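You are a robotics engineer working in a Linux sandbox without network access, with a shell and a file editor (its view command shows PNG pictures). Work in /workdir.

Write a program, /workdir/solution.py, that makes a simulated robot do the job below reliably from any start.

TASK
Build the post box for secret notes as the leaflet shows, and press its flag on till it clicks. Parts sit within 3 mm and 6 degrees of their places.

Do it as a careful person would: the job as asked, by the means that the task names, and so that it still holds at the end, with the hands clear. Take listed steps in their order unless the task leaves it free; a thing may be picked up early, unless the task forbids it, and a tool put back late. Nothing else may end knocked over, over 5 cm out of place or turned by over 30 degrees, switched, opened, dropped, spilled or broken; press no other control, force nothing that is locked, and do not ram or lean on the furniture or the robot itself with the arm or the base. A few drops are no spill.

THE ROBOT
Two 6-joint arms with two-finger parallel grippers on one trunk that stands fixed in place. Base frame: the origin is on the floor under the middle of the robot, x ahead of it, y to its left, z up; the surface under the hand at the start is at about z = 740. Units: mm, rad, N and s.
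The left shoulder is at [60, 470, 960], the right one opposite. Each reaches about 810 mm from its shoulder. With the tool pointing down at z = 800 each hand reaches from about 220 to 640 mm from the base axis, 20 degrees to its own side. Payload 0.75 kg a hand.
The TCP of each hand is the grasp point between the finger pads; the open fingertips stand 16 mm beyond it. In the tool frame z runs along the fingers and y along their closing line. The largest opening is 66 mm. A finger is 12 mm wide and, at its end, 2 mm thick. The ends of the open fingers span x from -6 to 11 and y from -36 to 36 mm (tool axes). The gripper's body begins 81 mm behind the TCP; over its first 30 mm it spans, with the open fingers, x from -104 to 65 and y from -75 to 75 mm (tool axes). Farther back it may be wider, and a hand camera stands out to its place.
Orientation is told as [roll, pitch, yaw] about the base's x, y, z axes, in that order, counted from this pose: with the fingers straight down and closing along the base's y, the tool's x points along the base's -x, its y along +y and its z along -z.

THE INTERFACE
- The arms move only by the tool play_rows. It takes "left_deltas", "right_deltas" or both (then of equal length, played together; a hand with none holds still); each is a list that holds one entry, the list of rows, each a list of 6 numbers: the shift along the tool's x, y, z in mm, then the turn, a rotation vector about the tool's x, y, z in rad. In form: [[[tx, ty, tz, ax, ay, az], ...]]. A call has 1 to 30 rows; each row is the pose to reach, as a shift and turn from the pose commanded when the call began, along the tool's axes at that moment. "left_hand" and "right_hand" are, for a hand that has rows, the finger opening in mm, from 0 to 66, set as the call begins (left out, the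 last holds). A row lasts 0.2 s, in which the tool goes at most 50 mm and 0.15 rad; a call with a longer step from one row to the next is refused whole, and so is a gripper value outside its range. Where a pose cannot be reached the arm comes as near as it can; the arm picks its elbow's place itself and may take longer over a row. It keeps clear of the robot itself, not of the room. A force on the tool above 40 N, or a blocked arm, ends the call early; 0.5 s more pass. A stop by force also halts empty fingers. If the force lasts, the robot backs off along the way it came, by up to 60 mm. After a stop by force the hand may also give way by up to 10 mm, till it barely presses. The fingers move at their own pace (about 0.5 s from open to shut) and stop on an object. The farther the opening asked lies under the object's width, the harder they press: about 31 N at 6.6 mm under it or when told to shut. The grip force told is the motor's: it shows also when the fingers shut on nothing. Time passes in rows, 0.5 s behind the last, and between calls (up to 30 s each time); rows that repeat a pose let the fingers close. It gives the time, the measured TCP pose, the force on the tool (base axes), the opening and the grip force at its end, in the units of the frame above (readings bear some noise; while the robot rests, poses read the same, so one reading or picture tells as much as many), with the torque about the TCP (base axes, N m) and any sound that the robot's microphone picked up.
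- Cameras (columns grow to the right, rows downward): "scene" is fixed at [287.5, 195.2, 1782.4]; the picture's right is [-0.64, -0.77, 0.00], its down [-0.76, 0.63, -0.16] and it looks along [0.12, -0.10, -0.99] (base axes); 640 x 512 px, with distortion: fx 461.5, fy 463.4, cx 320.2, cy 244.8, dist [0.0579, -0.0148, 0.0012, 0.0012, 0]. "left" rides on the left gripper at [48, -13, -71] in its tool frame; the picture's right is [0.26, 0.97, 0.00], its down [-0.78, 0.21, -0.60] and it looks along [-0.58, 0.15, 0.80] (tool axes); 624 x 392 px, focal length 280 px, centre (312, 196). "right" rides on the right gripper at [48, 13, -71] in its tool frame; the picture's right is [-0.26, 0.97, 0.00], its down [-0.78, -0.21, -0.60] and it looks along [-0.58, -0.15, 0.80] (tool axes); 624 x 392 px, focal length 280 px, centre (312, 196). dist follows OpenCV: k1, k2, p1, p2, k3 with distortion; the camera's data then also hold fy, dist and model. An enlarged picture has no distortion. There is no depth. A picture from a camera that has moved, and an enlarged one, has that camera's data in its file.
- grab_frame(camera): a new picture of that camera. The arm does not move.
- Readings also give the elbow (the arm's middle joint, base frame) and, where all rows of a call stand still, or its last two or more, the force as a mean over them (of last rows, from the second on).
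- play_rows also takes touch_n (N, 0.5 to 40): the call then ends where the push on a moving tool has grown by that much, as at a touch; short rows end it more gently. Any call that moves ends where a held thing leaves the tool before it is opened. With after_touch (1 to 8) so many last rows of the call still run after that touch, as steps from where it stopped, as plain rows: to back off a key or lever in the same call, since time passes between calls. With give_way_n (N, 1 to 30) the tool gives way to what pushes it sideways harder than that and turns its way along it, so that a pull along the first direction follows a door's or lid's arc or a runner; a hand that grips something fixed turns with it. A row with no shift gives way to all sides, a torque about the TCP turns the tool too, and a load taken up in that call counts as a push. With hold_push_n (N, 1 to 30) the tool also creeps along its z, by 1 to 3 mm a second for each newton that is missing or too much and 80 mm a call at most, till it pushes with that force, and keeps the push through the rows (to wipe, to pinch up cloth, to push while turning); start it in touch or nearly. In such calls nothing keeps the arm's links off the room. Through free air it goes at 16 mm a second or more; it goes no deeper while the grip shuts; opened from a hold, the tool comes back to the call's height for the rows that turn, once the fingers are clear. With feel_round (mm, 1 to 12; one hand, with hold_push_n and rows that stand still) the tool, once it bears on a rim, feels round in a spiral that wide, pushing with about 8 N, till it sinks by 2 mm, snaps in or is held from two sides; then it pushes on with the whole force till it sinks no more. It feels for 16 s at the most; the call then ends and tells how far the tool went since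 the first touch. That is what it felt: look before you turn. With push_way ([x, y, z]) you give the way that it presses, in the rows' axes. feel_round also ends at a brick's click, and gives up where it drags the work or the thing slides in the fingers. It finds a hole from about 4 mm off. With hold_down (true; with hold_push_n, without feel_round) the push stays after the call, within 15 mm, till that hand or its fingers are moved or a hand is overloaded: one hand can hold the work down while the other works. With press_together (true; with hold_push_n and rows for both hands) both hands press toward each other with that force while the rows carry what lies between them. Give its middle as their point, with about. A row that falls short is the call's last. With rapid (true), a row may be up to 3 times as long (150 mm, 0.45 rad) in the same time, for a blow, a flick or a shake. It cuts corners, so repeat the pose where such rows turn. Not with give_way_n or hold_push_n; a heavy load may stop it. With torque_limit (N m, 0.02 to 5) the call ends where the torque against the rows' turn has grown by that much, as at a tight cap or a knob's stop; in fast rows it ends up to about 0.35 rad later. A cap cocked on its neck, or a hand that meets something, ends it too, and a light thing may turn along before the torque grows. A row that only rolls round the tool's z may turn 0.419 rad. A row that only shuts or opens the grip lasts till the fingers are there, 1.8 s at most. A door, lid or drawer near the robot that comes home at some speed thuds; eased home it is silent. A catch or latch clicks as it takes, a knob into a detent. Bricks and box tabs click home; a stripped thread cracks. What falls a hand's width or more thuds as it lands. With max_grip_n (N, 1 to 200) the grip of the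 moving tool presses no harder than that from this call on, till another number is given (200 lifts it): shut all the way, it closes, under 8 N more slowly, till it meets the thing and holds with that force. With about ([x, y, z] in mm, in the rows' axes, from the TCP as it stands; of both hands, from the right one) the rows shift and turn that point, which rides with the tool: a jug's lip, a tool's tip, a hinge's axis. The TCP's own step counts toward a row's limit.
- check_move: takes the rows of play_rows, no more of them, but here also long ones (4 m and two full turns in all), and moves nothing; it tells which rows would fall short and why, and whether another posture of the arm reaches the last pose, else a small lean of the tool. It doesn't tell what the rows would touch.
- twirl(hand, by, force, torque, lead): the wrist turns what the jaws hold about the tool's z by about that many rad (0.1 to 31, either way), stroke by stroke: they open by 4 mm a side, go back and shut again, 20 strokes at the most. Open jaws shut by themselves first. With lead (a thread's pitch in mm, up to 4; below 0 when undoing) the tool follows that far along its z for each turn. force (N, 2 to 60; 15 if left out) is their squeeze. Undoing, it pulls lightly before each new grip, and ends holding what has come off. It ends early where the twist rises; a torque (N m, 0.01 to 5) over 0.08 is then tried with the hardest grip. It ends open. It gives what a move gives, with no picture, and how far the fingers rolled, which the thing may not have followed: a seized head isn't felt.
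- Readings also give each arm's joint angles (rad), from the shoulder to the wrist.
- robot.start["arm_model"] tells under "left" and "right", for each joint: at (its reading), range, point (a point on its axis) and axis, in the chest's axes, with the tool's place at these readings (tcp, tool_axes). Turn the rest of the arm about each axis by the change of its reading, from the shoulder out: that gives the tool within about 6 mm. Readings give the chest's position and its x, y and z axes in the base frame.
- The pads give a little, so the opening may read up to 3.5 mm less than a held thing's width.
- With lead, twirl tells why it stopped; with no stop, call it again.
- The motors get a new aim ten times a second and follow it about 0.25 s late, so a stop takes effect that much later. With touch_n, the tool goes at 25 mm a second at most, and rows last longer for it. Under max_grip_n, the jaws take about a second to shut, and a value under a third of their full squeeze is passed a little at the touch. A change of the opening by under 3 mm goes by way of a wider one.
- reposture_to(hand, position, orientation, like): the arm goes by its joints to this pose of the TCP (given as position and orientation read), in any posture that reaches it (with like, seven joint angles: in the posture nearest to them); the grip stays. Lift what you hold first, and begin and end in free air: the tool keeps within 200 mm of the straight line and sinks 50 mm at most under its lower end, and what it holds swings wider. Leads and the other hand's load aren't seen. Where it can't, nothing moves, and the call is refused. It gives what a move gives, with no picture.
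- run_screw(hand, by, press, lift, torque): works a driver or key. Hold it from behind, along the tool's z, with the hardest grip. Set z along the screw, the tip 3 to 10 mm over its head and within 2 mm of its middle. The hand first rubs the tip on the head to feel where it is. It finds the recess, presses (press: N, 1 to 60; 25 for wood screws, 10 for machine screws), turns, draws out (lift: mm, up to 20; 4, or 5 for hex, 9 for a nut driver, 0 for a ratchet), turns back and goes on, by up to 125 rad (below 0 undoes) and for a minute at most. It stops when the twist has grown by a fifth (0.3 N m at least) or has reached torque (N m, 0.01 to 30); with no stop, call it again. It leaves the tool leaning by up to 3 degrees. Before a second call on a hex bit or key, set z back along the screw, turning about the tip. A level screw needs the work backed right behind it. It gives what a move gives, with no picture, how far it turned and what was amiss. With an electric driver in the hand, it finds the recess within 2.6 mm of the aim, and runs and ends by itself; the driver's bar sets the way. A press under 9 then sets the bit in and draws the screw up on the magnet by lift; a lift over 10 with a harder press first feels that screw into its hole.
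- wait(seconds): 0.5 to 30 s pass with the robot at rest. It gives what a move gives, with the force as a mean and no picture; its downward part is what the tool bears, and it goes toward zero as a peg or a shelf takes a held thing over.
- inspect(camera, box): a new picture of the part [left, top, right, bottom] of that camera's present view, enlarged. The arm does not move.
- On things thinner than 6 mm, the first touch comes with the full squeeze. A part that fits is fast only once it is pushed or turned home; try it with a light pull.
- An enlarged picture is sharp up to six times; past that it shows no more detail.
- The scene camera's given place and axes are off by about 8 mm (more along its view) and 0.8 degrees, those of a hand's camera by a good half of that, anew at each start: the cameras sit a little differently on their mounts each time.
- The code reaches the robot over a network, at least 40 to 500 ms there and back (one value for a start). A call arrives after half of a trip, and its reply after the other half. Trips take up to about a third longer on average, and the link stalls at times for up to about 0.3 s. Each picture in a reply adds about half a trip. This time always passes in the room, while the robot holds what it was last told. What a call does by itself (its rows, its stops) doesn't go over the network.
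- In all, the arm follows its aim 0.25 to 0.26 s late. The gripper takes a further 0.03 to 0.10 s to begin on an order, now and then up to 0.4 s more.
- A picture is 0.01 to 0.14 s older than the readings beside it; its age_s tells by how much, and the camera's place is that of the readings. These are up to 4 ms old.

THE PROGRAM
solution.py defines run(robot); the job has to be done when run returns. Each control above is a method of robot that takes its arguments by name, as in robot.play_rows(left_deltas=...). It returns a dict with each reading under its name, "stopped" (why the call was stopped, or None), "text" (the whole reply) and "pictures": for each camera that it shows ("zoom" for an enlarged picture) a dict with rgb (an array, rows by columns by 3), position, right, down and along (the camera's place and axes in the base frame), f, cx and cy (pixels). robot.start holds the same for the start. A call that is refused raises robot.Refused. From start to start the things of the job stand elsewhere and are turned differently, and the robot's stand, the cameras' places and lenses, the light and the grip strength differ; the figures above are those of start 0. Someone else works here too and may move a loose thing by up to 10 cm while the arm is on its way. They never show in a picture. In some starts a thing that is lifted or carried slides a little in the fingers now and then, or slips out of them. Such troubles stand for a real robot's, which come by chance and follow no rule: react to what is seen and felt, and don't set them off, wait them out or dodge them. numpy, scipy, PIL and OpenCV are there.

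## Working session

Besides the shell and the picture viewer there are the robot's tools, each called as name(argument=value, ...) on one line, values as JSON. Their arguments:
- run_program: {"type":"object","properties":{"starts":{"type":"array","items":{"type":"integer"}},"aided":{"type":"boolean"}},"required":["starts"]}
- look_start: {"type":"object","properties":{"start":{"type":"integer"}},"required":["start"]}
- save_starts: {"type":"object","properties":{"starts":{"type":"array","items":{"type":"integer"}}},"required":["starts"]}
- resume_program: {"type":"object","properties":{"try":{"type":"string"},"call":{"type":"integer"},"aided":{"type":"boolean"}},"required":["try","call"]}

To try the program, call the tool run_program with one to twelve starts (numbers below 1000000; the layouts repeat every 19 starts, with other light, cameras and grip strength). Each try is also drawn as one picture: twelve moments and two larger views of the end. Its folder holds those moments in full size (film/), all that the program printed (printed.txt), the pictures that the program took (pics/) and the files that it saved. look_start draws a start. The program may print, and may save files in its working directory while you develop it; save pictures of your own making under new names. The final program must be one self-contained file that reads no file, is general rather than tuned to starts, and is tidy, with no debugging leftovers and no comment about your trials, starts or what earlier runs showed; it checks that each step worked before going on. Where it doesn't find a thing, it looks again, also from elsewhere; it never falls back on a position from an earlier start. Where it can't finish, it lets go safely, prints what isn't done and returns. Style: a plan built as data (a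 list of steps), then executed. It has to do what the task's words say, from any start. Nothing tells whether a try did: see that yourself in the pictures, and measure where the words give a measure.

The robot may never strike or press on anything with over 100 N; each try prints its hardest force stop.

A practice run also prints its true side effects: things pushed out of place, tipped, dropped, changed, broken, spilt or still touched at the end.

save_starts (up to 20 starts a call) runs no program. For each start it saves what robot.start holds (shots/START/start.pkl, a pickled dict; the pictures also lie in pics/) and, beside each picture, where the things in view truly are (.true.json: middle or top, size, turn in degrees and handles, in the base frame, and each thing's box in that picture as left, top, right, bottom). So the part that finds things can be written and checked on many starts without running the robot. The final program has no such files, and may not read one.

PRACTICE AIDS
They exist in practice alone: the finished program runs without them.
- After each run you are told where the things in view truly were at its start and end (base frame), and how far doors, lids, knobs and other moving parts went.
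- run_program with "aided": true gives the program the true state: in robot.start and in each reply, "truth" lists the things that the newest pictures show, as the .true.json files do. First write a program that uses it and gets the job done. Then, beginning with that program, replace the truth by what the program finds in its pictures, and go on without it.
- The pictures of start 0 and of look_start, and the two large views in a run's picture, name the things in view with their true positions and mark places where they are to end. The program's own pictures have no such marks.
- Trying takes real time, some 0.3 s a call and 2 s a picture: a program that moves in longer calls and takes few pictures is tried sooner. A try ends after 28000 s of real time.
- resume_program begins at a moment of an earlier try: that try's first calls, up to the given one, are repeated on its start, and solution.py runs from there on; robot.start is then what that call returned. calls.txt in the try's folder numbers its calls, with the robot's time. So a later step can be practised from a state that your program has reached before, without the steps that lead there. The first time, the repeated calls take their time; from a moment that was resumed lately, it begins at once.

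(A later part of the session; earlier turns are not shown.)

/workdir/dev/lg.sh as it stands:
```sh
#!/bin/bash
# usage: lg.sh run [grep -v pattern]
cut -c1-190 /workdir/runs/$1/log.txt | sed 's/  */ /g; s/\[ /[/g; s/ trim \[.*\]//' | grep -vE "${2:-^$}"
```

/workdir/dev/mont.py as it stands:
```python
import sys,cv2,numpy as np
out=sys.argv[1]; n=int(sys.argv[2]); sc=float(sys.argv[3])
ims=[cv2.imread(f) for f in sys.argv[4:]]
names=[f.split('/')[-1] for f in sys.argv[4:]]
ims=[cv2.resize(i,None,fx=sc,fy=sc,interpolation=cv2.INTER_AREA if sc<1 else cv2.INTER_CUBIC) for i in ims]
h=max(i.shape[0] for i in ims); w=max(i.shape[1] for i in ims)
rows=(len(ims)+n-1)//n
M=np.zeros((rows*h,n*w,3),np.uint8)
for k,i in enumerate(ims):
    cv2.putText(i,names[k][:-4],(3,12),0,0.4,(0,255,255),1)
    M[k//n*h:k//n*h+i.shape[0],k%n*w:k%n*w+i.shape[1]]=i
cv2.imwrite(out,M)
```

run_program(starts=[160,161,162,163])

```text
start 160: the program ran to its end; ended at 1397 s after 561 calls; force stops 0; side effects: none; picture: runs/041_start160/film.png
truly, at the start (base frame, mm): post box base middle [512.0, -119.0, 750.0], turned 61.0 degrees; grooved post middle [321.0, 36.0, 785.0], turned -71.0 degrees; grooved post middle [364.0, 171.0, 785.0], turned -6.0 degrees; grooved post middle [377.0, 64.0, 785.0], turned -75.0 degrees; grooved post middle [417.0, 135.0, 785.0], turned -153.0 degrees; slotted wall middle [378.0, -255.0, 783.0], turned -90.0 degrees; plywood wall middle [454.0, -255.0, 783.0], turned -90.0 degrees; plywood wall middle [416.0, -255.0, 783.0], turned -90.0 degrees; plywood wall middle [492.0, -255.0, 783.0], turned -90.0 degrees; post box roof middle [576.0, 80.0, 765.0], turned -59.0 degrees; flag middle [310.0, -266.0, 769.0], turned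 -60.0 degrees; note bundle middle [445.0, -495.0, 748.0], turned -6.0 degrees; pink mailer left inner wall middle [413.0, -604.0, 741.0], turned to 0.0 degrees (shut 90.0, open 0.0); pink mailer left wall top middle [413.0, -635.0, 741.0], turned to 0.0 degrees (shut 90.0, open 0.0); pink mailer left outer wall middle [413.0, -666.0, 741.0], turned to -0.0 degrees (shut 90.0, open 0.0); pink mailer left back ear middle [496.0, -672.0, 741.0], turned to 0.0 degrees (shut 90.0, open 0.0)
truly, at the end (base frame, mm): post box base middle [342.0, 4.0, 750.0], turned 95.0 degrees; grooved post middle [380.0, 50.0, 791.0], turned -175.0 degrees; grooved post middle [296.0, 42.0, 791.0], turned -85.0 degrees; grooved post middle [388.0, -35.0, 791.0], turned 95.0 degrees; grooved post middle [303.0, -42.0, 791.0], turned 4.0 degrees; slotted wall middle [384.0, 8.0, 797.0], turned 95.0 degrees; plywood wall middle [300.0, 0.0, 797.0], turned 95.0 degrees; plywood wall middle [338.0, 46.0, 797.0], turned 5.0 degrees; plywood wall middle [346.0, -38.0, 797.0], turned 5.0 degrees; post box roof middle [342.0, 4.0, 855.0], turned -83.0 degrees; flag middle [333.0, 2.0, 902.0], turned 101.0 degrees; creased sheet right corner middle [392.0, 463.0, 751.0], turned to -16.0 degrees (shut -180.0, open 0.0); stick-on wax seal middle [462.0, 355.0, 787.0], turned -90.0 degrees; note bundle middle [445.0, -495.0, 748.0], turned -6.0 degrees; creased sheet front flap middle [409.0, 580.0, 750.0], turned to 17.9 degrees (shut 180.0, open 0.0); pink mailer left inner wall middle [413.0, -604.0, 741.0], turned to 0.0 degrees (shut 90.0, open 0.0)
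truly, parts that move: pink mailer left inner wall turns from 90 (shut) to 0 (open) degrees: 0 at the start, 0 to 0 on the way, 0 at the end; pink mailer left wall top turns from 90 (shut) to 0 (open) degrees: 0 at the start, 0 to 0 on the way, 0 at the end; pink mailer left outer wall turns from 90 (shut) to 0 (open) degrees: -0 at the start, -0 to -0 on the way, -0 at the end; pink mailer left back ear turns from 90 (shut) to 0 (open) degrees: 0 at the start, 0 to 0 on the way, 0 at the end; creased sheet right corner turns from -180 (shut) to 0 (open) degrees: -16 at the start, -16 to -16 on the way, -16 at the end; creased sheet front flap turns from 180 (shut) to 0 (open) degrees: 17.9 at the start, 17.9 to 17.9 on the way, 17.9 at the end; pink mailer left front ear turns from 90 (shut) to 0 (open) degrees: -0 at the start, -0 to -0 on the way, -0 at the end; creased sheet left corner turns from -180 (shut) to 0 (open) degrees: -16 at the start, -16 to -16 on the way, -16 at the end

start 161: the program ran to its end; ended at 1342 s after 540 calls; force stops 0; side effects: none; picture: runs/041_start161/film.png
truly, at the start (base frame, mm): post box base middle [348.0, -10.0, 750.0], turned 180.0 degrees; grooved post middle [302.0, 152.0, 785.0], turned -96.0 degrees; grooved post middle [267.0, 200.0, 785.0], turned 17.0 degrees; grooved post middle [489.0, 133.0, 785.0], turned -82.0 degrees; grooved post middle [343.0, 204.0, 785.0], turned -158.0 degrees; slotted wall middle [328.0, -155.0, 783.0], turned -90.0 degrees; plywood wall middle [404.0, -155.0, 783.0], turned -90.0 degrees; plywood wall middle [366.0, -155.0, 783.0], turned -90.0 degrees; plywood wall middle [442.0, -155.0, 783.0], turned -90.0 degrees; post box roof middle [477.0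, 317.0, 765.0], turned -168.0 degrees; flag middle [507.0, 15.0, 769.0], turned -121.0 degrees; note bundle middle [395.0, -395.0, 748.0], turned -6.0 degrees; stick-on wax seal middle [412.0, 455.0, 787.0], turned -90.0 degrees; leaflet middle [704.0, -14.0, 873.0], turned -98.0 degrees
truly, at the end (base frame, mm): post box base middle [345.0, 8.0, 750.0], turned -179.0 degrees; grooved post middle [387.0, -34.0, 791.0], turned 91.0 degrees; grooved post middle [302.0, 51.0, 791.0], turned -90.0 degrees; grooved post middle [386.0, 51.0, 791.0], turned -179.0 degrees; grooved post middle [303.0, -35.0, 791.0], turned 1.0 degrees; plywood wall middle [345.0, -34.0, 797.0], turned 0.0 degrees; plywood wall middle [387.0, 8.0, 797.0], turned 91.0 degrees; plywood wall middle [303.0, 7.0, 797.0], turned 91.0 degrees; post box roof middle [345.0, 7.0, 855.0], turned 92.0 degrees; flag middle [345.0, -1.0, 902.0], turned -179.0 degrees; stick-on wax seal middle [412.0, 455.0, 787.0], turned -90.0 degrees; pink mailer left inner wall middle [363.0, -504.0, 741.0], turned to 0.0 degrees (shut 90.0, open 0.0); creased sheet right corner middle [342.0, 563.0, 751.0], turned to -16.0 degrees (shut -180.0, open 0.0); pink mailer left wall top middle [363.0, -535.0, 741.0], turned to 0.0 degrees (shut 90.0, open 0.0); pink mailer left front ear middle [280.0, -572.0, 741.0], turned to -0.0 degrees (shut 90.0, open 0.0); note bundle middle [395.0, -395.0, 748.0], turned -6.0 degrees
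truly, parts that move: creased sheet right corner turns from -180 (shut) to 0 (open) degrees: -16 at the start, -16 to -16 on the way, -16 at the end; creased sheet front flap turns from 180 (shut) to 0 (open) degrees: 17.9 at the start, 17.9 to 17.9 on the way, 17.9 at the end; pink mailer left inner wall turns from 90 (shut) to 0 (open) degrees: 0 at the start, 0 to 0 on the way, 0 at the end; pink mailer left wall top turns from 90 (shut) to 0 (open) degrees: 0 at the start, 0 to 0 on the way, 0 at the end; pink mailer left front ear turns from 90 (shut) to 0 (open) degrees: -0 at the start, -0 to -0 on the way, -0 at the end; pink mailer left outer wall turns from 90 (shut) to 0 (open) degrees: -0 at the start, -0 to -0 on the way, -0 at the end; pink mailer left back ear turns from 90 (shut) to 0 (open) degrees: 0 at the start, 0 to 0 on the way, 0 at the end

start 162: the program ran to its end; ended at 1387 s after 564 calls; force stops 0; side effects: none; picture: runs/041_start162/film.png
truly, at the start (base frame, mm): post box base middle [561.0, 122.0, 750.0], turned -174.0 degrees; grooved post middle [317.0, 290.0, 785.0], turned -60.0 degrees; grooved post middle [381.0, 311.0, 785.0], turned 10.0 degrees; grooved post middle [303.0, 175.0, 785.0], turned -87.0 degrees; grooved post middle [439.0, 310.0, 785.0], turned 174.0 degrees; slotted wall middle [378.0, -55.0, 783.0], turned -90.0 degrees; plywood wall middle [454.0, -55.0, 783.0], turned -90.0 degrees; plywood wall middle [416.0, -55.0, 783.0], turned -90.0 degrees; plywood wall middle [492.0, -55.0, 783.0], turned -90.0 degrees; post box roof middle [578.0, 356.0, 765.0], turned 13.0 degrees; flag middle [421.0, 69.0, 769.0], turned -49.0 degrees; note bundle middle [445.0, -295.0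, 748.0], turned -6.0 degrees; stick-on wax seal middle [462.0, 555.0, 787.0], turned -90.0 degrees; seal holder middle [493.0, 555.0, 762.0], turned -90.0 degrees
truly, at the end (base frame, mm): post box base middle [329.0, 80.0, 750.0], turned 178.0 degrees; grooved post middle [285.0, 39.0, 791.0], turned -3.0 degrees; grooved post middle [370.0, 36.0, 791.0], turned 88.0 degrees; grooved post middle [289.0, 124.0, 791.0], turned -93.0 degrees; grooved post middle [372.0, 121.0, 791.0], turned 178.0 degrees; plywood wall middle [328.0, 38.0, 797.0], turned 178.0 degrees; plywood wall middle [287.0, 81.0, 797.0], turned -92.0 degrees; plywood wall middle [371.0, 78.0, 797.0], turned -92.0 degrees; post box roof middle [329.0, 80.0, 855.0], turned -90.0 degrees; flag middle [329.0, 72.0, 902.0], turned 179.0 degrees; pink mailer left front ear middle [330.0, -472.0, 741.0], turned to -0.0 degrees (shut 90.0, open 0.0); pink mailer left outer wall middle [413.0, -465.0, 741.0], turned to -0.0 degrees (shut 90.0, open 0.0); pink mailer front wall middle [329.0, -580.0, 741.0], turned to 0.0 degrees (shut 90.0, open 0.0); stick-on wax seal middle [462.0, 555.0, 787.0], turned -90.0 degrees; pink mailer left wall top middle [413.0, -435.0, 741.0], turned to 0.0 degrees (shut 90.0, open 0.0); pink mailer left inner wall middle [413.0, -404.0, 741.0], turned to 0.0 degrees (shut 90.0, open 0.0)
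truly, parts that move: creased sheet right corner turns from -180 (shut) to 0 (open) degrees: -16 at the start, -16 to -16 on the way, -16 at the end; creased sheet front flap turns from 180 (shut) to 0 (open) degrees: 17.9 at the start, 17.9 to 17.9 on the way, 17.9 at the end; pink mailer left front ear turns from 90 (shut) to 0 (open) degrees: -0 at the start, -0 to -0 on the way, -0 at the end; pink mailer front wall turns from 90 (shut) to 0 (open) degrees: 0 at the start, 0 to 0 on the way, 0 at the end; pink mailer left outer wall turns from 90 (shut) to 0 (open) degrees: -0 at the start, -0 to -0 on the way, -0 at the end; pink mailer left wall top turns from 90 (shut) to 0 (open) degrees: 0 at the start, 0 to 0 on the way, 0 at the end; pink mailer left inner wall turns from 90 (shut) to 0 (open) degrees: 0 at the start, 0 to 0 on the way, 0 at the end; pink mailer left back ear turns from 90 (shut) to 0 (open) degrees: 0 at the start, 0 to 0 on the way, 0 at the end

start 163: the program ran to its end; ended at 1320 s after 490 calls; force stops 0; side effects: none; picture: runs/041_start163/film.png
truly, at the start (base frame, mm): post box base middle [344.0, -35.0, 750.0], turned -2.0 degrees; grooved post middle [378.0, 74.0, 785.0], turned -107.0 degrees; grooved post middle [323.0, 142.0, 785.0], turned -20.0 degrees; grooved post middle [436.0, -39.0, 785.0], turned -94.0 degrees; grooved post middle [336.0, 93.0, 785.0], turned -148.0 degrees; slotted wall middle [378.0, -255.0, 783.0], turned -90.0 degrees; plywood wall middle [454.0, -255.0, 783.0], turned -90.0 degrees; plywood wall middle [416.0, -255.0, 783.0], turned -90.0 degrees; plywood wall middle [492.0, -255.0, 783.0], turned -90.0 degrees; post box roof middle [542.0, 74.0, 765.0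], turned 94.0 degrees; flag middle [308.0, -229.0, 769.0], turned 112.0 degrees; note bundle middle [445.0, -495.0, 748.0], turned -6.0 degrees; stick-on wax seal middle [462.0, 355.0, 787.0], turned -90.0 degrees; seal holder middle [493.0, 355.0, 762.0], turned -90.0 degrees
truly, at the end (base frame, mm): post box base middle [345.0, -35.0, 750.0], turned -2.0 degrees; grooved post middle [388.0, 6.0, 791.0], turned 178.0 degrees; grooved post middle [304.0, 8.0, 791.0], turned -92.0 degrees; grooved post middle [386.0, -78.0, 791.0], turned 88.0 degrees; grooved post middle [301.0, -76.0, 791.0], turned -2.0 degrees; slotted wall middle [346.0, 7.0, 797.0], turned 179.0 degrees; plywood wall middle [344.0, -77.0, 797.0], turned -1.0 degrees; plywood wall middle [387.0, -35.0, 797.0], turned 89.0 degrees; plywood wall middle [302.0, -34.0, 797.0], turned 89.0 degrees; post box roof middle [345.0, -35.0, 855.0], turned 91.0 degrees; flag middle [345.0, -43.0, 902.0], turned 179.0 degrees; creased sheet right corner middle [392.0, 463.0, 751.0], turned to -16.0 degrees (shut -180.0, open 0.0); creased sheet front flap middle [409.0, 580.0, 750.0], turned to 17.9 degrees (shut 180.0, open 0.0); stick-on wax seal middle [462.0, 355.0, 787.0], turned -90.0 degrees; note bundle middle [445.0, -495.0, 748.0], turned -6.0 degrees; pink mailer left inner wall middle [413.0, -604.0, 741.0], turned to 0.0 degrees (shut 90.0, open 0.0)
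truly, parts that move: creased sheet right corner turns from -180 (shut) to 0 (open) degrees: -16 at the start, -16 to -16 on the way, -16 at the end; creased sheet front flap turns from 180 (shut) to 0 (open) degrees: 17.9 at the start, 17.9 to 17.9 on the way, 17.9 at the end; pink mailer left inner wall turns from 90 (shut) to 0 (open) degrees: 0 at the start, 0 to 0 on the way, 0 at the end; pink mailer left wall top turns from 90 (shut) to 0 (open) degrees: 0 at the start, 0 to 0 on the way, 0 at the end; pink mailer left front ear turns from 90 (shut) to 0 (open) degrees: -0 at the start, -0 to -0 on the way, -0 at the end; pink mailer left outer wall turns from 90 (shut) to 0 (open) degrees: -0 at the start, -0 to -0 on the way, -0 at the end
```

```bash
cd /workdir; for s in 160 161 162 163; do echo == $s; dev/lg.sh 041_start$s "sink|sight" | grep -E "^[a-zA-Z]"; dev/lg.sh 041_start$s "sink|sight" | sed -n '/build .* flag/,$p' | grep -v pennant | sed 's/np.float64//g' | cut -c1-150; done
```

```text
== 160
The post box is built.
real time 1266 cpu 280
 515 1277 build right flag 0.89 [298.05 -269.95 740. ] [0. 0. 132.] [0. 0. 11.5] 0.0
 519 1293 v095 spot 0.75 0.75 [301.46 -272.68 740.59] 0.6
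 523 1300 r down [-0.39 0.81 -0.57 0.12 0.06 0.04] F [1.6 2.5 -1.6] w 33.6
 524 1302 r closed [-0.02 1.02 0.26 0.38 -0.02 -0.2 ] F [2.4 2.7 0.6] w 16.8
 533 1340 v096 gauge part [0.61, 0.58] box [0.82, 0.81] ([0.72, 0.41, 0.62, 0.39, 0.65], 12, (0.7)) base [339.47 2.63 740.87] -175.71
 539 1352 v097 gauge part [0.69, 0.58] box [0.83, 0.86] ([0.69, 0.67, 0.39, 0.66, 0.39], 5.0, (0.7)) base [339.49 2.13 740.81] -175.66
 539 1352 r ready [0.67 -0.22 16.27 0.23 -0.37 -0.42] F [1.6 1. 0.9] w 16.8
 545 1362 v098 gauge part [0.66, 0.62] box [0.81, 0.86] ([0.71, 0.59, 0.65, 0.64, 0.43], 5.0, (0.8)) base [339.46 2.74 740.78] -175.63
 545 1362 r tried [0.41 0.18 3.09 -0.05 0.13 0.72] F [1.6 0.9 1.5] w 16.8 3.1
 call 547 play_rows heard: snap
 549 1369 v099 gauge part [0.66, 0.62] box [0.85, 0.87] ([0.76, 0.69, 0.47, 0.63, 0.7], 5.0, (0.8)) base [338.99 2.87 740.88] -175.64
 549 1369 r clicked [0.15 0.14 0.22 -0.66 0.64 0.13] F [-0.2 1. 6.6] w 16.8
 550 1374 r twist [0.9 -0.44 0.39 -0.77 0.48 2.99] F [0.6 1.7 4.5] w 16.8
 551 1375 r twist [0.84 -0.48 0.28 -0.92 0.29 6.5 ] F [1.8 4.1 6. ] w 16.6
 552 1377 r twist [0.17 -0.22 0.61 -0.88 0.53 10.15] F [0.1 0.6 0.6] w 16.6
 call 553 play_rows heard: pop
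 553 1378 r twist [0.26 -0.09 0.38 -0.87 0.41 13.56] F [4.2 5.9 2.1] w 16.6
 555 1378 v100 gauge part [0.65, 0.65] box [0.78, 0.86] ([0.75, 0.62, 0.63, 0.59, 0.57], 5.0, (0.8)) base [339.03 2.58 741.19] -175.37
 555 1378 r twisted [0.13 -0.16 -0.07 -0.28 0.36 9.44] F [4.2 5.9 2.1] w 16.6
 call 556 play_rows heard: snap
 559 1385 v101 examine 0.87 0.73 0.84 [-1.05 -0.74 0.43] [0.07 -0.75 6.47]
The post box is built.
real time 1266 cpu 280
== 161
slide the slotted wall in at the front: can't make out the red wall at the box
The post box is built.
real time 1264 cpu 251
 496 1227 build left flag 1.26 [373.06 190.65 740. ] [0. 0. 132.] [0. 0. 11.5] 10.0
 500 1243 v086 spot 0.83 0.83 [374.01 192.96 742.38] -0.1
 503 1248 l down [0.87 0.22 0.31 -0.12 0.02 0.01] F [0.8 -1.2 1.5] w 33.7
 504 1250 l closed [0.99 0.29 0.12 -0.1 -0.06 -0.08] F [0.4 -1. 7.4] w 16.6
 512 1282 v087 gauge part [0.69, 0.76] box [0.84, 0.79] ([0.51, 0.8, 0.81, 0.78, 0.66], 12, (0.6)) base [352.62 10.27 740.43] -89.9
 518 1293 v088 gauge part [0.73, 0.81] box [0.83, 0.8] ([0.81, 0.81, 0.81, 0.76, 0.82], 5.0, (0.6)) base [352.7 10.05 740.25] -89.91
 518 1293 l ready [0.74 -2.17 13.7 -0.22 -0.62 -0.77] F [-2.3 2.9 -0.2] w 16.6
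 524 1306 v089 gauge part [0.82, 0.77] box [0.86, 0.8] ([0.9, 0.85, 0.82, 0.78, 0.66], 5.0, (0.6)) base [352.79 10.19 740.22] -89.71
 524 1306 l tried [-0.01 -0.26 3.48 0.19 -0.87 1.01] F [0. 1.3 0.6] w 16.6 3.5
 call 526 play_rows heard: snap
 528 1313 v090 gauge part [0.71, 0.8] box [0.8, 0.8] ([0.82, 0.79, 0.7, 0.71, 0.69], 5.0, (0.6)) base [352.93 10.03 740.53] -89.65
 528 1313 l clicked [0.27 -0.54 0.75 0.56 -0.38 -0.13] F [0.2 -0.8 7.4] w 16.6
 529 1318 l twist [0.75 0.27 0.61 0.51 -0.08 2.36] F [-0.9 1. 6.3] w 16.6
 530 1320 l twist [1.05 0.95 0.87 0.51 0.08 5.58] F [0.8 -1.3 6.7] w 16.7
 531 1322 l twist [1.63 0.96 0.7 0.51 0.4 8.71] F [2. -1.8 7.8] w 16.7
 532 1323 l twist [2.76 0.44 0.85 0.36 0.18 12.33] F [-2.7 2.5 5.1] w 16.7
 534 1323 v091 gauge part [0.71, 0.77] box [0.8, 0.81] ([0.8, 0.75, 0.66, 0.65, 0.62], 5.0, (0.8)) base [352.05 9.72 740.91] -88.63
 534 1323 l twisted [0.28 -0.49 0.66 0.09 0.01 5.08] F [-2.7 2.5 5.1] w 16.7
 538 1330 v092 examine 0.82 0.79 0.74 [0.39 -0.22 0.72] [-0.29 -0.19 -1.16]
The post box is built.
real time 1264 cpu 251
== 162
The post box is built.
real time 1228 cpu 241
 513 1247 build left flag 0.09 [452.9 259.6 740. ] [0. 0. 132.] [0. 0. 11.5] 10.0
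 516 1260 v079 spot 0.87 0.87 [454.35 260.18 741.02] 0.8
 519 1266 l down [0.34 -0.58 -0.32 0.12 0.16 0.08] F [0.4 -0.5 1.2] w 33.7
 520 1267 l closed [0.46 -1.19 -1.22 -0.16 -0.03 -0.05] F [1.4 0.3 4.9] w 16.9
 531 1317 v080 gauge part [0.8, 0.65] box [0.77, 0.82] ([0.76, 0.72, 0.74, 0.71, 0.71], 12, (0.9)) base [325.3 80.61 740.18] -92.59
 537 1328 v081 gauge part [0.76, 0.7] box [0.88, 0.82] ([0.8, 0.79, 0.78, 0.29, 0.44], 5.0, (0.9)) base [325.23 80.52 740.03] -92.66
 537 1328 l ready [0.35 0.03 16.74 -0.08 0.02 -1.09] F [-0.3 -0.1 1.3] w 16.9
 544 1343 v082 gauge part [0.73, 0.63] box [0.89, 0.83] ([0.7, 0.71, 0.71, 0.49, 0.5], 5.0, (0.9)) base [325.2 80.24 740.34] -92.66
 544 1343 l tried [-0.18 0.03 4. -0.72 0.42 -1.09] F [0. -0.3 1.9] w 16.9 4.1
 call 546 play_rows heard: snap
 548 1350 v083 gauge part [0.77, 0.56] box [0.87, 0.8] ([0.75, 0.72, 0.37, 0.71, 0.67], 5.0, (0.9)) base [325.51 80.36 739.97] -92.57
 548 1350 l clicked [-0.15 0.45 0.59 -0.68 0.56 0.38] F [0.2 0.5 9.2] w 16.9
 549 1354 l twist [0.08 0.97 0.53 -0.43 0.59 3.72] F [0.6 1. 7. ] w 17.0
 550 1356 l twist [0.63 1.5 0.53 -0.1 0.25 7.11] F [-1.4 3.1 5.5] w 17.0
 551 1358 l twist [0.66 1.77 0.59 -0.33 0.34 9.94] F [-1. 1.3 6.9] w 16.6
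 call 552 play_rows left hand out of reach, approached as far as the arm can: row 5 (row 5: joint 6 at its end (1 is at the shoulder); short by 3.0 mm
 552 1359 l twist [-0.05 1.6 0.7 0.09 -0.18 10.84] F [-1.7 2.3 6.5] w 16.6
 554 1359 v084 gauge part [0.65, 0.63] box [0.87, 0.82] ([0.58, 0.62, 0.71, 0.17, 0.58], 5.0, (0.9)) base [325.23 80.55 740.52] -92.02
 554 1359 l twisted [-0.44 0.38 0.06 1.98 0.59 5.22] F [-1.7 2.3 6.5] w 16.6
 559 1367 v085 examine 0.86 0.78 0.81 [-1.04 -0.47 1.12] [0.46 0.02 1.68]
The post box is built.
real time 1228 cpu 241
== 163
The post box is built.
real time 1182 cpu 230
 446 1205 build right flag 0.29 [319.3 -228.13 740. ] [0. 0. 132.] [0. 0. 11.5] 0.0
 449 1219 v080 spot 0.73 0.73 [319.93 -228.32 741.13] 0.5
 452 1226 r down [-0.57 -0.28 -0.85 -0.06 0.07 0.16] F [0.3 0.2 1.4] w 34.0
 453 1228 r closed [-0.18 -0.75 -1.2 -0.18 -0.01 -0.19] F [1. 1. 2.1] w 16.7
 459 1247 v081 gauge part [0.69, 0.78] box [0.84, 0.83] ([0.81, 0.81, 0.72, 0.71, 0.66], 12, (0.8)) base [349.82 -37.48 740.37] -91.99
 467 1263 v082 gauge part [0.63, 0.66] box [0.82, 0.85] ([0.75, 0.73, 0.73, 0.63, 0.55], 5.0, (0.9)) base [349.87 -36.93 740.37] -91.92
 467 1263 r ready [-0.22 -0.48 17.03 -0.83 0.32 1.12] F [0.8 0. 1. ] w 16.7
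 474 1280 v083 gauge part [0.68, 0.83] box [0.84, 0.84] ([0.83, 0.79, 0.82, 0.69, 0.59], 5.0, (1.0)) base [349.99 -37.22 740.39] -91.96
 474 1280 r tried [-0.37 -0.45 4.12 -0.29 0.05 -0.55] F [0.2 -0.3 1.1] w 16.7 4.1
 call 476 play_rows heard: snap
 478 1288 v084 gauge part [0.67, 0.85] box [0.82, 0.84] ([0.82, 0.8, 0.77, 0.53, 0.72], 5.0, (1.0)) base [349.87 -36.95 740.2 ] -91.93
 478 1288 r clicked [-0.07 -0.1 0.62 -0.39 0.18 0.29] F [-0.6 0.3 6.4] w 16.7
 479 1293 r twist [-0.78 -1.29 0.75 -0.73 0.38 2.98] F [1.2 3.4 9.9] w 16.3
 480 1295 r twist [-0.85 -1.28 0.55 -0.73 0.5 6.54] F [0.7 2.4 7.4] w 16.3
 481 1297 r twist [0.11 -0.14 0.55 -0.58 0.38 10.34] F [-2.1 -1.8 4.8] w 16.5
 482 1299 r twist [0.19 -0.47 0.44 -0.66 0.31 13.67] F [-0.6 -0.1 4.6] w 17.0
 484 1299 v085 gauge part [0.68, 0.83] box [0.83, 0.74] ([0.78, 0.84, 0.74, 0.61, 0.6], 5.0, (1.1)) base [349.78 -36.05 740.79] -90.95
 484 1299 r twisted [-0.12 -0.51 0.13 0.1 -0.3 1.04] F [-0.6 -0.1 4.6] w 17.0
 488 1307 v086 examine 0.86 0.84 0.82 [-0.12 0.66 0.82] [-0.25 -0.29 0.7 ]
The post box is built.
real time 1182 cpu 230
```

```bash
cd /workdir; dev/lg.sh 041_start161 "sink|sight" | grep -B7 -A8 "can't make" | sed 's/np.float64//g'| cut -c1-170; for s in 161 162 163; do dev/lg.sh 041_start$s | grep -B14 " twisted" | grep pennant | tr '\n' '|'; echo; done; python dev/mont.py dev/a.png 1 1 runs/041_start161/v091.jpg runs/041_start162/v084.jpg runs/041_start163/v085.jpg
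```

```text
 404 976 v067 gauge part [0.72, 0.87] box [0.9, 0.89] ([0.88, 0.86, 0.85, 0.88, 0.6], 5.0, (0.4)) base [356.08 -8.93 740.19] -91.04
 404 976 r tried [-0.58 -0.77 72.13 -0.7 0.26 0.46] F [1.3 2.4 1.8] w 2.8 72.5
 409 993 v068 gauge part [0.65, 0.58] box [0.64, 0.73] ([0.71, 0.53, 0.57, 0.39, 0.53], 5.0, (0.9)) base [356.33 -8.75 739.54] -91.41
 409 993 r pressed [-0.21 -3.89 20.17 -2.21 0.4 -0.2 ] F [-1.5 0.5 5.3] w 2.8 21.5
 412 999 v069 gauge part [0.58, 0.48] box [0.56, 0.76] ([0.68, 0.37, 0.33, 0.1, 0.32], 5.0, (1.1)) base [356.5 -8.78 739.59] -91.4
 412 999 r pressed [-0.51 -4.01 14.9 -3.28 -0.77 0.47] F [-4.9 -3.7 11.6] w 2.8 16.8
 422 1022 v070 gauge part [0.09, 0.37] box [0.17, 0.21] ([0.18, 0.17, 0.28, 0.15, 0.18], 30, (1.1)) base [357.35 -10.51 740.54] -91.4
slide the slotted wall in at the front: can't make out the red wall at the box
 431 1051 pennant 38.9 37.6 -1
 433 1051 v076 clutter 975
 433 1051 edge 212.0
 433 1051 build right red wall 1.21 [279.42 -473.44 943.69] [-42. 0. 20.] [0. 0. 61.] 20.0
 438 1086 v077 gauge part [0.78, 0.89] box [0.89, 0.89] ([0.92, 0.89, 0.9, 0.89, 0.89], 12, (0.7)) base [352.24 9.15 740.41] -90.23
 444 1098 v078 gauge part [0.79, 0.83] box [0.88, 0.89] ([0.9, 0.89, 0.86, 0.86, 0.85], 5.0, (0.5)) base [352.17 9.05 740.14] -90.0
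 444 1098 r ready [-0.31 -0.37 84.24 -1.28 0.23 -0.42] F [1.3 3.5 0.9] w 2.7
 450 1111 v079 gauge part [0.75, 0.83] box [0.9, 0.88] ([0.88, 0.49, 0.83, 0.84, 0.86], 5.0, (0.5)) base [352.02 9.44 740.54] -90.1
 528 1313 pennant 58.5 58.1 1| 534 1323 pennant 92.6 80.0 -6| 534 1323 pennant 90.3 76.5 -6| 534 1323 pennant 95.1 85.6 -5| 534 1323 pennant 83.0 73.8 -5| 534 1323 pennant 71.0 71.0 0| 534 1323 pennant 90.6 90.2 1|
 554 1359 pennant 157.0 125.6 -7| 554 1359 pennant 95.9 94.3 3| 554 1359 pennant 118.6 107.7 -5| 554 1359 pennant 123.7 122.6 1| 554 1359 pennant 148.8 142.2 -3| 554 1359 pennant 149.2 149.2 0|
 478 1288 pennant 78.3 76.8 1| 484 1299 pennant 64.7 41.9 -8| 484 1299 pennant 66.6 30.1 -10| 484 1299 pennant 67.2 46.8 -6| 484 1299 pennant 47.3 47.0 -1| 484 1299 pennant 36.7 35.9 2| 484 1299 pennant 66.6 63.7 1|
```

View /workdir/dev/a.png

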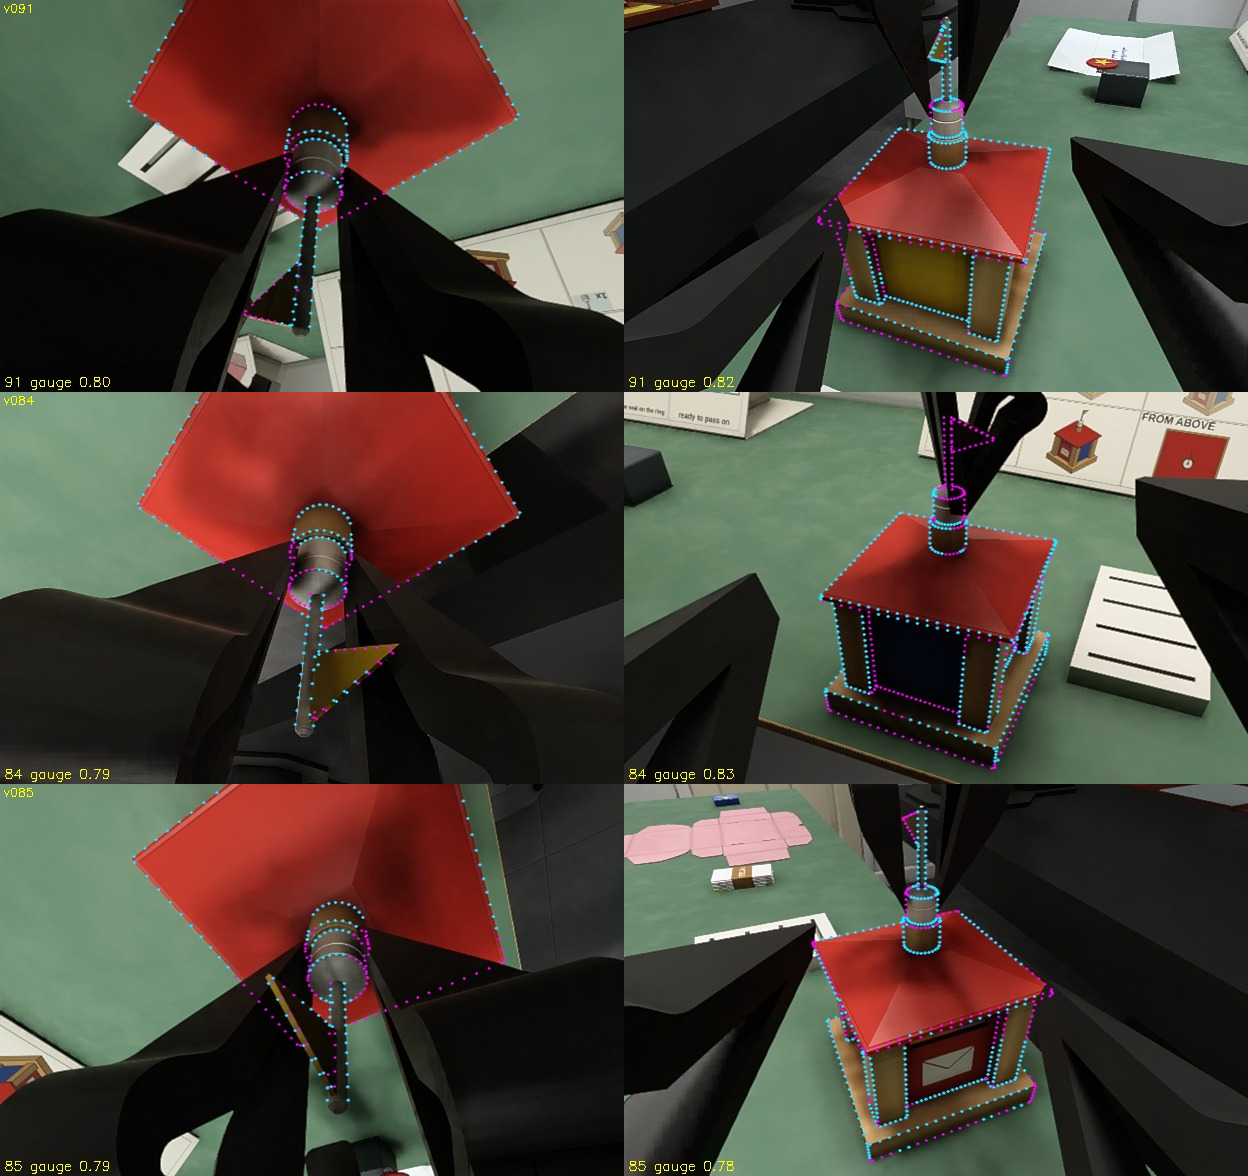

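```bash
cd /workdir; dev/lg.sh 041_start161 | sed -n '/build right red wall 0/,/make out/p' | sed 's/np.float64//g'| cut -c1-150; python dev/mont.py dev/a.png 1 1 runs/041_start161/v067.jpg runs/041_start161/v068.jpg runs/041_start161/v069.jpg runs/041_start161/v070.jpg
```

```text
 373 900 build right red wall 0.98 [336.33 -152.28 746.1 ] [-42. 0. 20.] [0. 0. 61.] 19.0
 376 913 v064 spot 0.92 0.88 [337.92 -153.43 746.25] 0.1
 382 921 r down [-0.32 0.08 0.3 -0.06 -0.02 0.07] F [-1.4 -0.1 1.9] w 17.6
 383 922 r closed [0.18 0.51 0.23 -0.1 0.01 0.09] F [-0.9 0.2 1. ] w 2.8
 391 950 v065 gauge part [0.73, 0.89] box [0.89, 0.9] ([0.91, 0.88, 0.83, 0.61, 0.89], 12, (0.6)) base [355.43 -9.01 740.56] -91.14
 394 959 r sink [0.73 0.1 86.12 -0.21 -0.17 -0.29] F [1.6 1.5 1.2] w 2.8
 395 960 r sink [1.36 -0.18 84.54 -0.3 -0.38 -0.3 ] F [-2.7 -6. -0.5] w 2.8
 397 960 v066 gauge part [0.75, 0.85] box [0.91, 0.87] ([0.88, 0.85, 0.86, 0.86, 0.59], 5.0, (0.4)) base [355.93 -8.8 740.34] -90.98
 397 960 r ready [1.75 -0.02 84.48 -0.4 -0.33 -0.39] F [-2.7 -6. -0.5] w 2.8
 398 967 r sink [-0.72 0.07 83.66 -0.52 0.17 -0.35] F [-0.2 -0.5 0.1] w 2.8
 399 970 r sink [0.06 0.71 78.93 -0.43 0.08 -0.16] F [0.9 1.8 0.4] w 2.8
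 400 971 r sink [1.1 0.28 75.89 -0.43 -0.15 -0.01] F [1.4 3. 1. ] w 2.8
 401 973 r sink [1.55 0.12 75.48 -0.48 -0.26 -0.04] F [-0.7 -2.3 -0.3] w 2.8
 402 976 r sink [-0.64 0.21 71.67 -0.53 0.21 0.17] F [1.3 2.4 1.8] w 2.8
 404 976 v067 gauge part [0.72, 0.87] box [0.9, 0.89] ([0.88, 0.86, 0.85, 0.88, 0.6], 5.0, (0.4)) base [356.08 -8.93 740.19] -91.04
 404 976 r tried [-0.58 -0.77 72.13 -0.7 0.26 0.46] F [1.3 2.4 1.8] w 2.8 72.5
 405 985 r sink [-1.57 -0.14 54.72 -0.52 0.46 0.24] F [-1. 0.7 1.2] w 2.8
 406 989 r sink [-0.87 -0.8 35.11 -0.26 0.58 0.1 ] F [-0.3 1. 1.2] w 2.8
 407 993 r sink [-2. -0.85 19.82 -0.17 0.71 0.27] F [-1.5 0.5 5.3] w 2.8
 409 993 v068 gauge part [0.65, 0.58] box [0.64, 0.73] ([0.71, 0.53, 0.57, 0.39, 0.53], 5.0, (0.9)) base [356.33 -8.75 739.54] -91.41
 409 993 r pressed [-0.21 -3.89 20.17 -2.21 0.4 -0.2 ] F [-1.5 0.5 5.3] w 2.8 21.5
 410 999 r sink [-2.29 -1.89 14.48 -1.13 0.33 0.22] F [-4.9 -3.7 11.6] w 2.8
 412 999 v069 gauge part [0.58, 0.48] box [0.56, 0.76] ([0.68, 0.37, 0.33, 0.1, 0.32], 5.0, (1.1)) base [356.5 -8.78 739.59] -91.4
 412 999 r pressed [-0.51 -4.01 14.9 -3.28 -0.77 0.47] F [-4.9 -3.7 11.6] w 2.8 16.8
 419 1019 r sink [1.5 -1.02 88.88 -0.19 -0.47 -0.18] F [0.5 3. -3.3] w 2.8
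 420 1022 r sink [-1.82 0.31 87.16 0.1 0.29 -0.08] F [2. 2. -2.] w 2.8
 422 1022 v070 gauge part [0.09, 0.37] box [0.17, 0.21] ([0.18, 0.17, 0.28, 0.15, 0.18], 30, (1.1)) base [357.35 -10.51 740.54] -91.4
slide the slotted wall in at the front: can't make out the red wall at the box
```

View /workdir/dev/a.png

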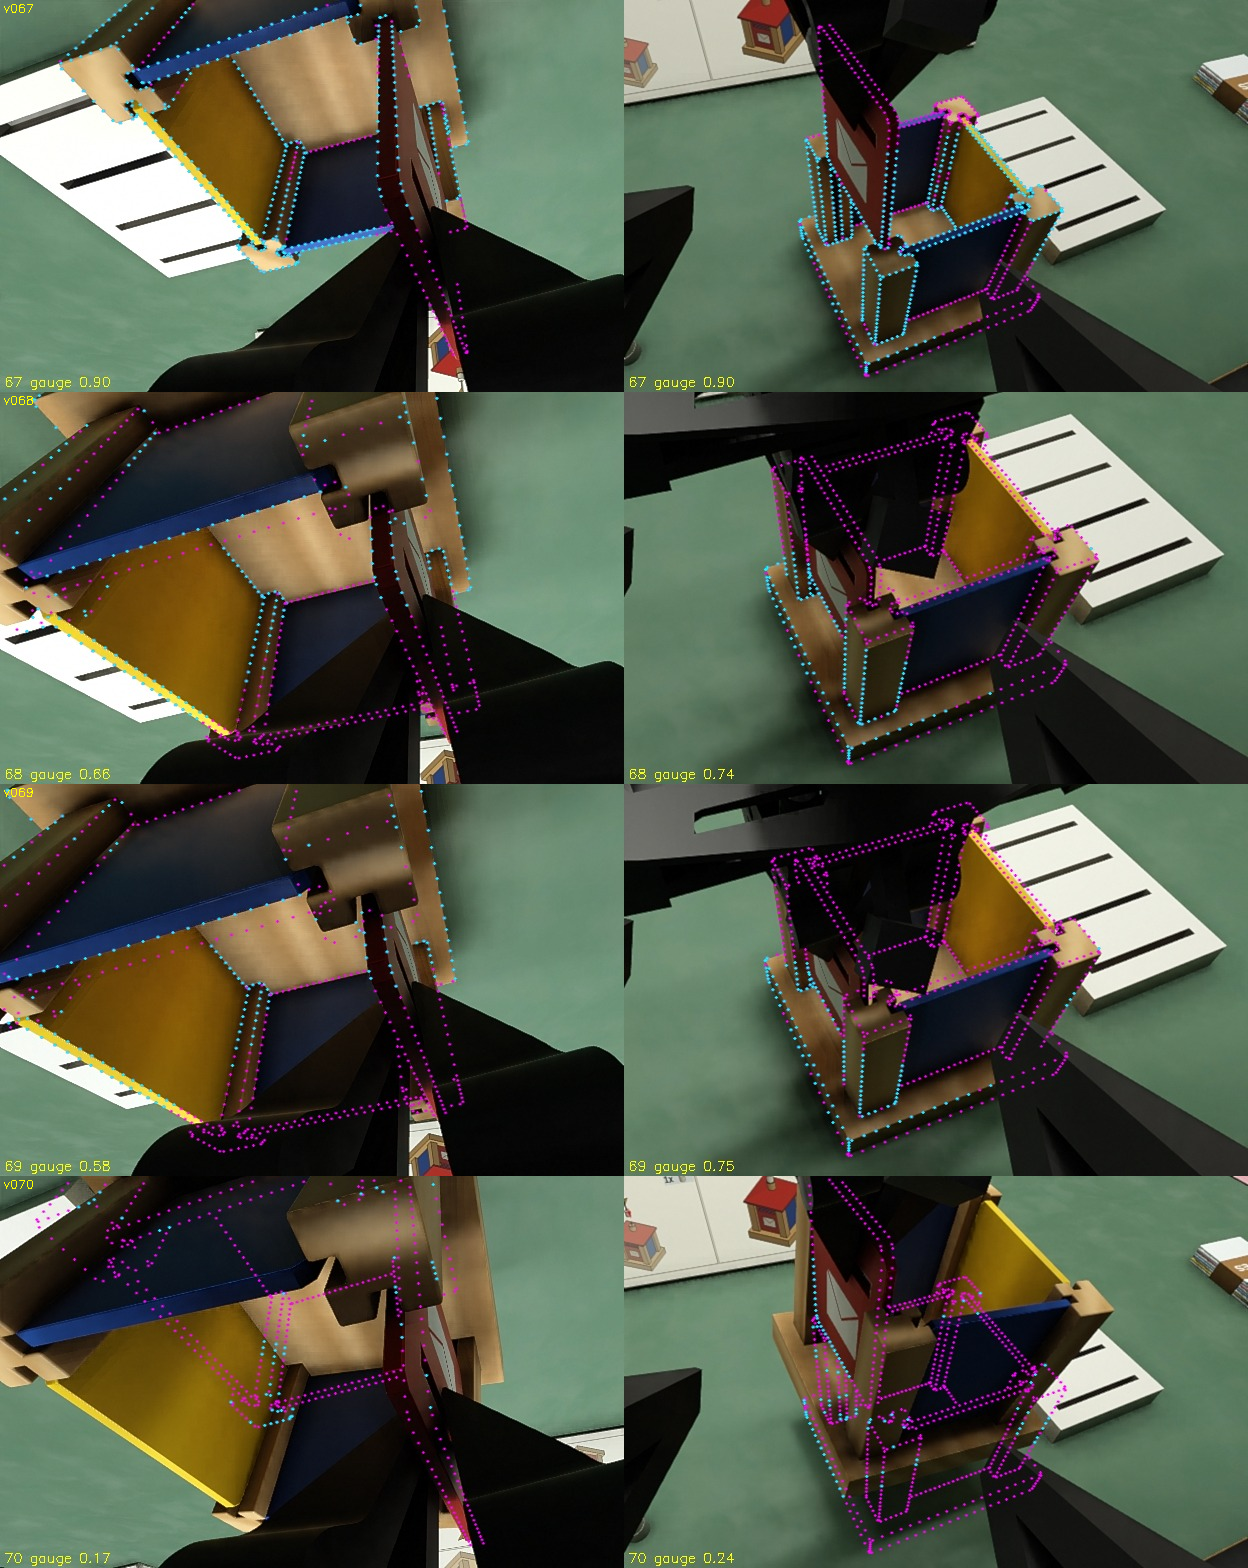

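```bash
cd /workdir; cat /tmp/pic.py; grep -E "^ *(40[3-9]|41[0-9]|42[0-9]) " runs/041_start161/calls.txt | tr '\n' ';'; grep -n "call" runs/041_start161/log.txt; python - <<'E'
import cv2,numpy as np
a=cv2.imread('/workdir/runs/041_start161/v068.jpg'); b=cv2.imread('/workdir/runs/041_start161/v069.jpg'); c=cv2.imread('/workdir/runs/041_start161/v067.jpg')
z=lambda im,x,y:cv2.resize(cv2.convertScaleAbs(im[y:y+220,x:x+220],alpha=1.6),None,fx=2.8,fy=2.8,interpolation=cv2.INTER_CUBIC)
cv2.imwrite('/workdir/dev/a.png',np.vstack([np.hstack([z(c,260,0),z(a,260,0),z(b,260,0)]),np.hstack([z(c,780,110),z(a,750,110),z(b,750,110)])]))
E
```

```text
import sys,glob,os
d=sys.argv[1]
calls=[int(l.split()[0]) for l in open(d+'/calls.txt') if l.split()[-1:]==['inspect']]
pics=sorted(glob.glob(d+'/pics/*_zoom.png'),key=lambda f:int(os.path.basename(f).split('_')[0]))
m=dict(zip(calls,pics)); print(' '.join(m[int(c)] for c in sys.argv[2:]))
403 976.0 s inspect;404 976.2 s inspect;405 984.8 s play_rows;406 988.9 s play_rows;407 992.9 s play_rows;408 993.0 s inspect;409 993.2 s inspect;410 999.4 s play_rows;411 999.5 s inspect;412 999.7 s inspect;413 1009.2 s play_rows;414 1012.2 s play_rows;415 1013.8 s play_rows;416 1014.7 s play_rows;417 1015.6 s play_rows;418 1017.6 s play_rows;419 1018.8 s play_rows;420 1021.8 s play_rows;421 1022.0 s inspect;422 1022.2 s inspect;423 1031.1 s play_rows;424 1037.8 s play_rows;425 1039.0 s play_rows;426 1045.6 s play_rows;427 1050.7 s play_rows;428 1050.8 s inspect;429 1053.2 s inspect;344:   call 526 play_rows heard: snap
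```

View /workdir/dev/a.png

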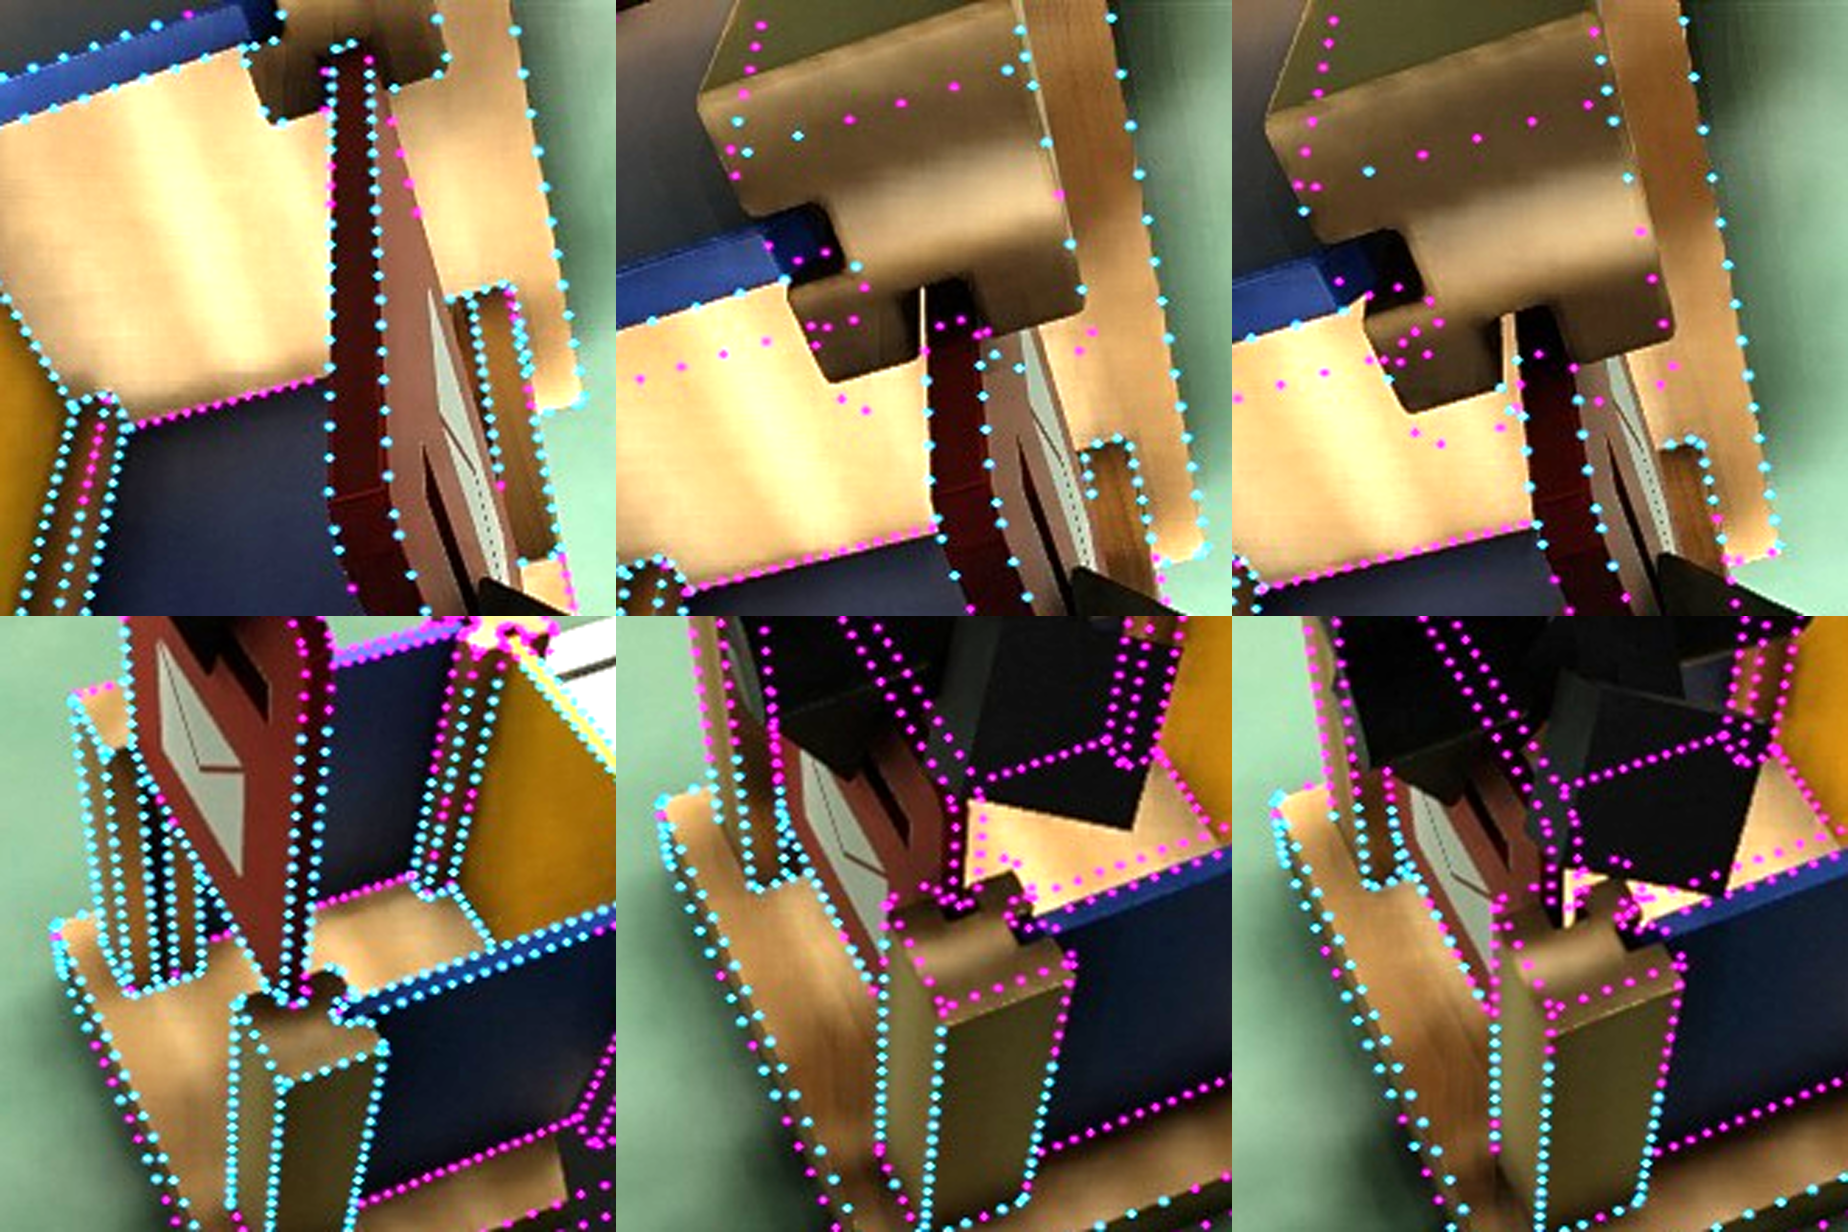

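```bash
cd /workdir; python - $(python /tmp/pic.py runs/041_start161 397 404 409 412 422) <<'E'
import cv2,numpy as np,sys
ims=[cv2.imread(f) for f in sys.argv[1:]]
g=lambda im:(255*(im/255.)**0.55).astype(np.uint8)
z=lambda im,x,y:cv2.resize(g(im[y:y+200,x:x+110]),None,fx=3.4,fy=3.4,interpolation=cv2.INTER_CUBIC)
cv2.imwrite('/workdir/dev/a.png',np.hstack([z(ims[0],165,70),z(ims[1],165,70),z(ims[2],130,40),z(ims[3],130,40),z(ims[4],140,10)]))
E
```

```text
(no output)
```

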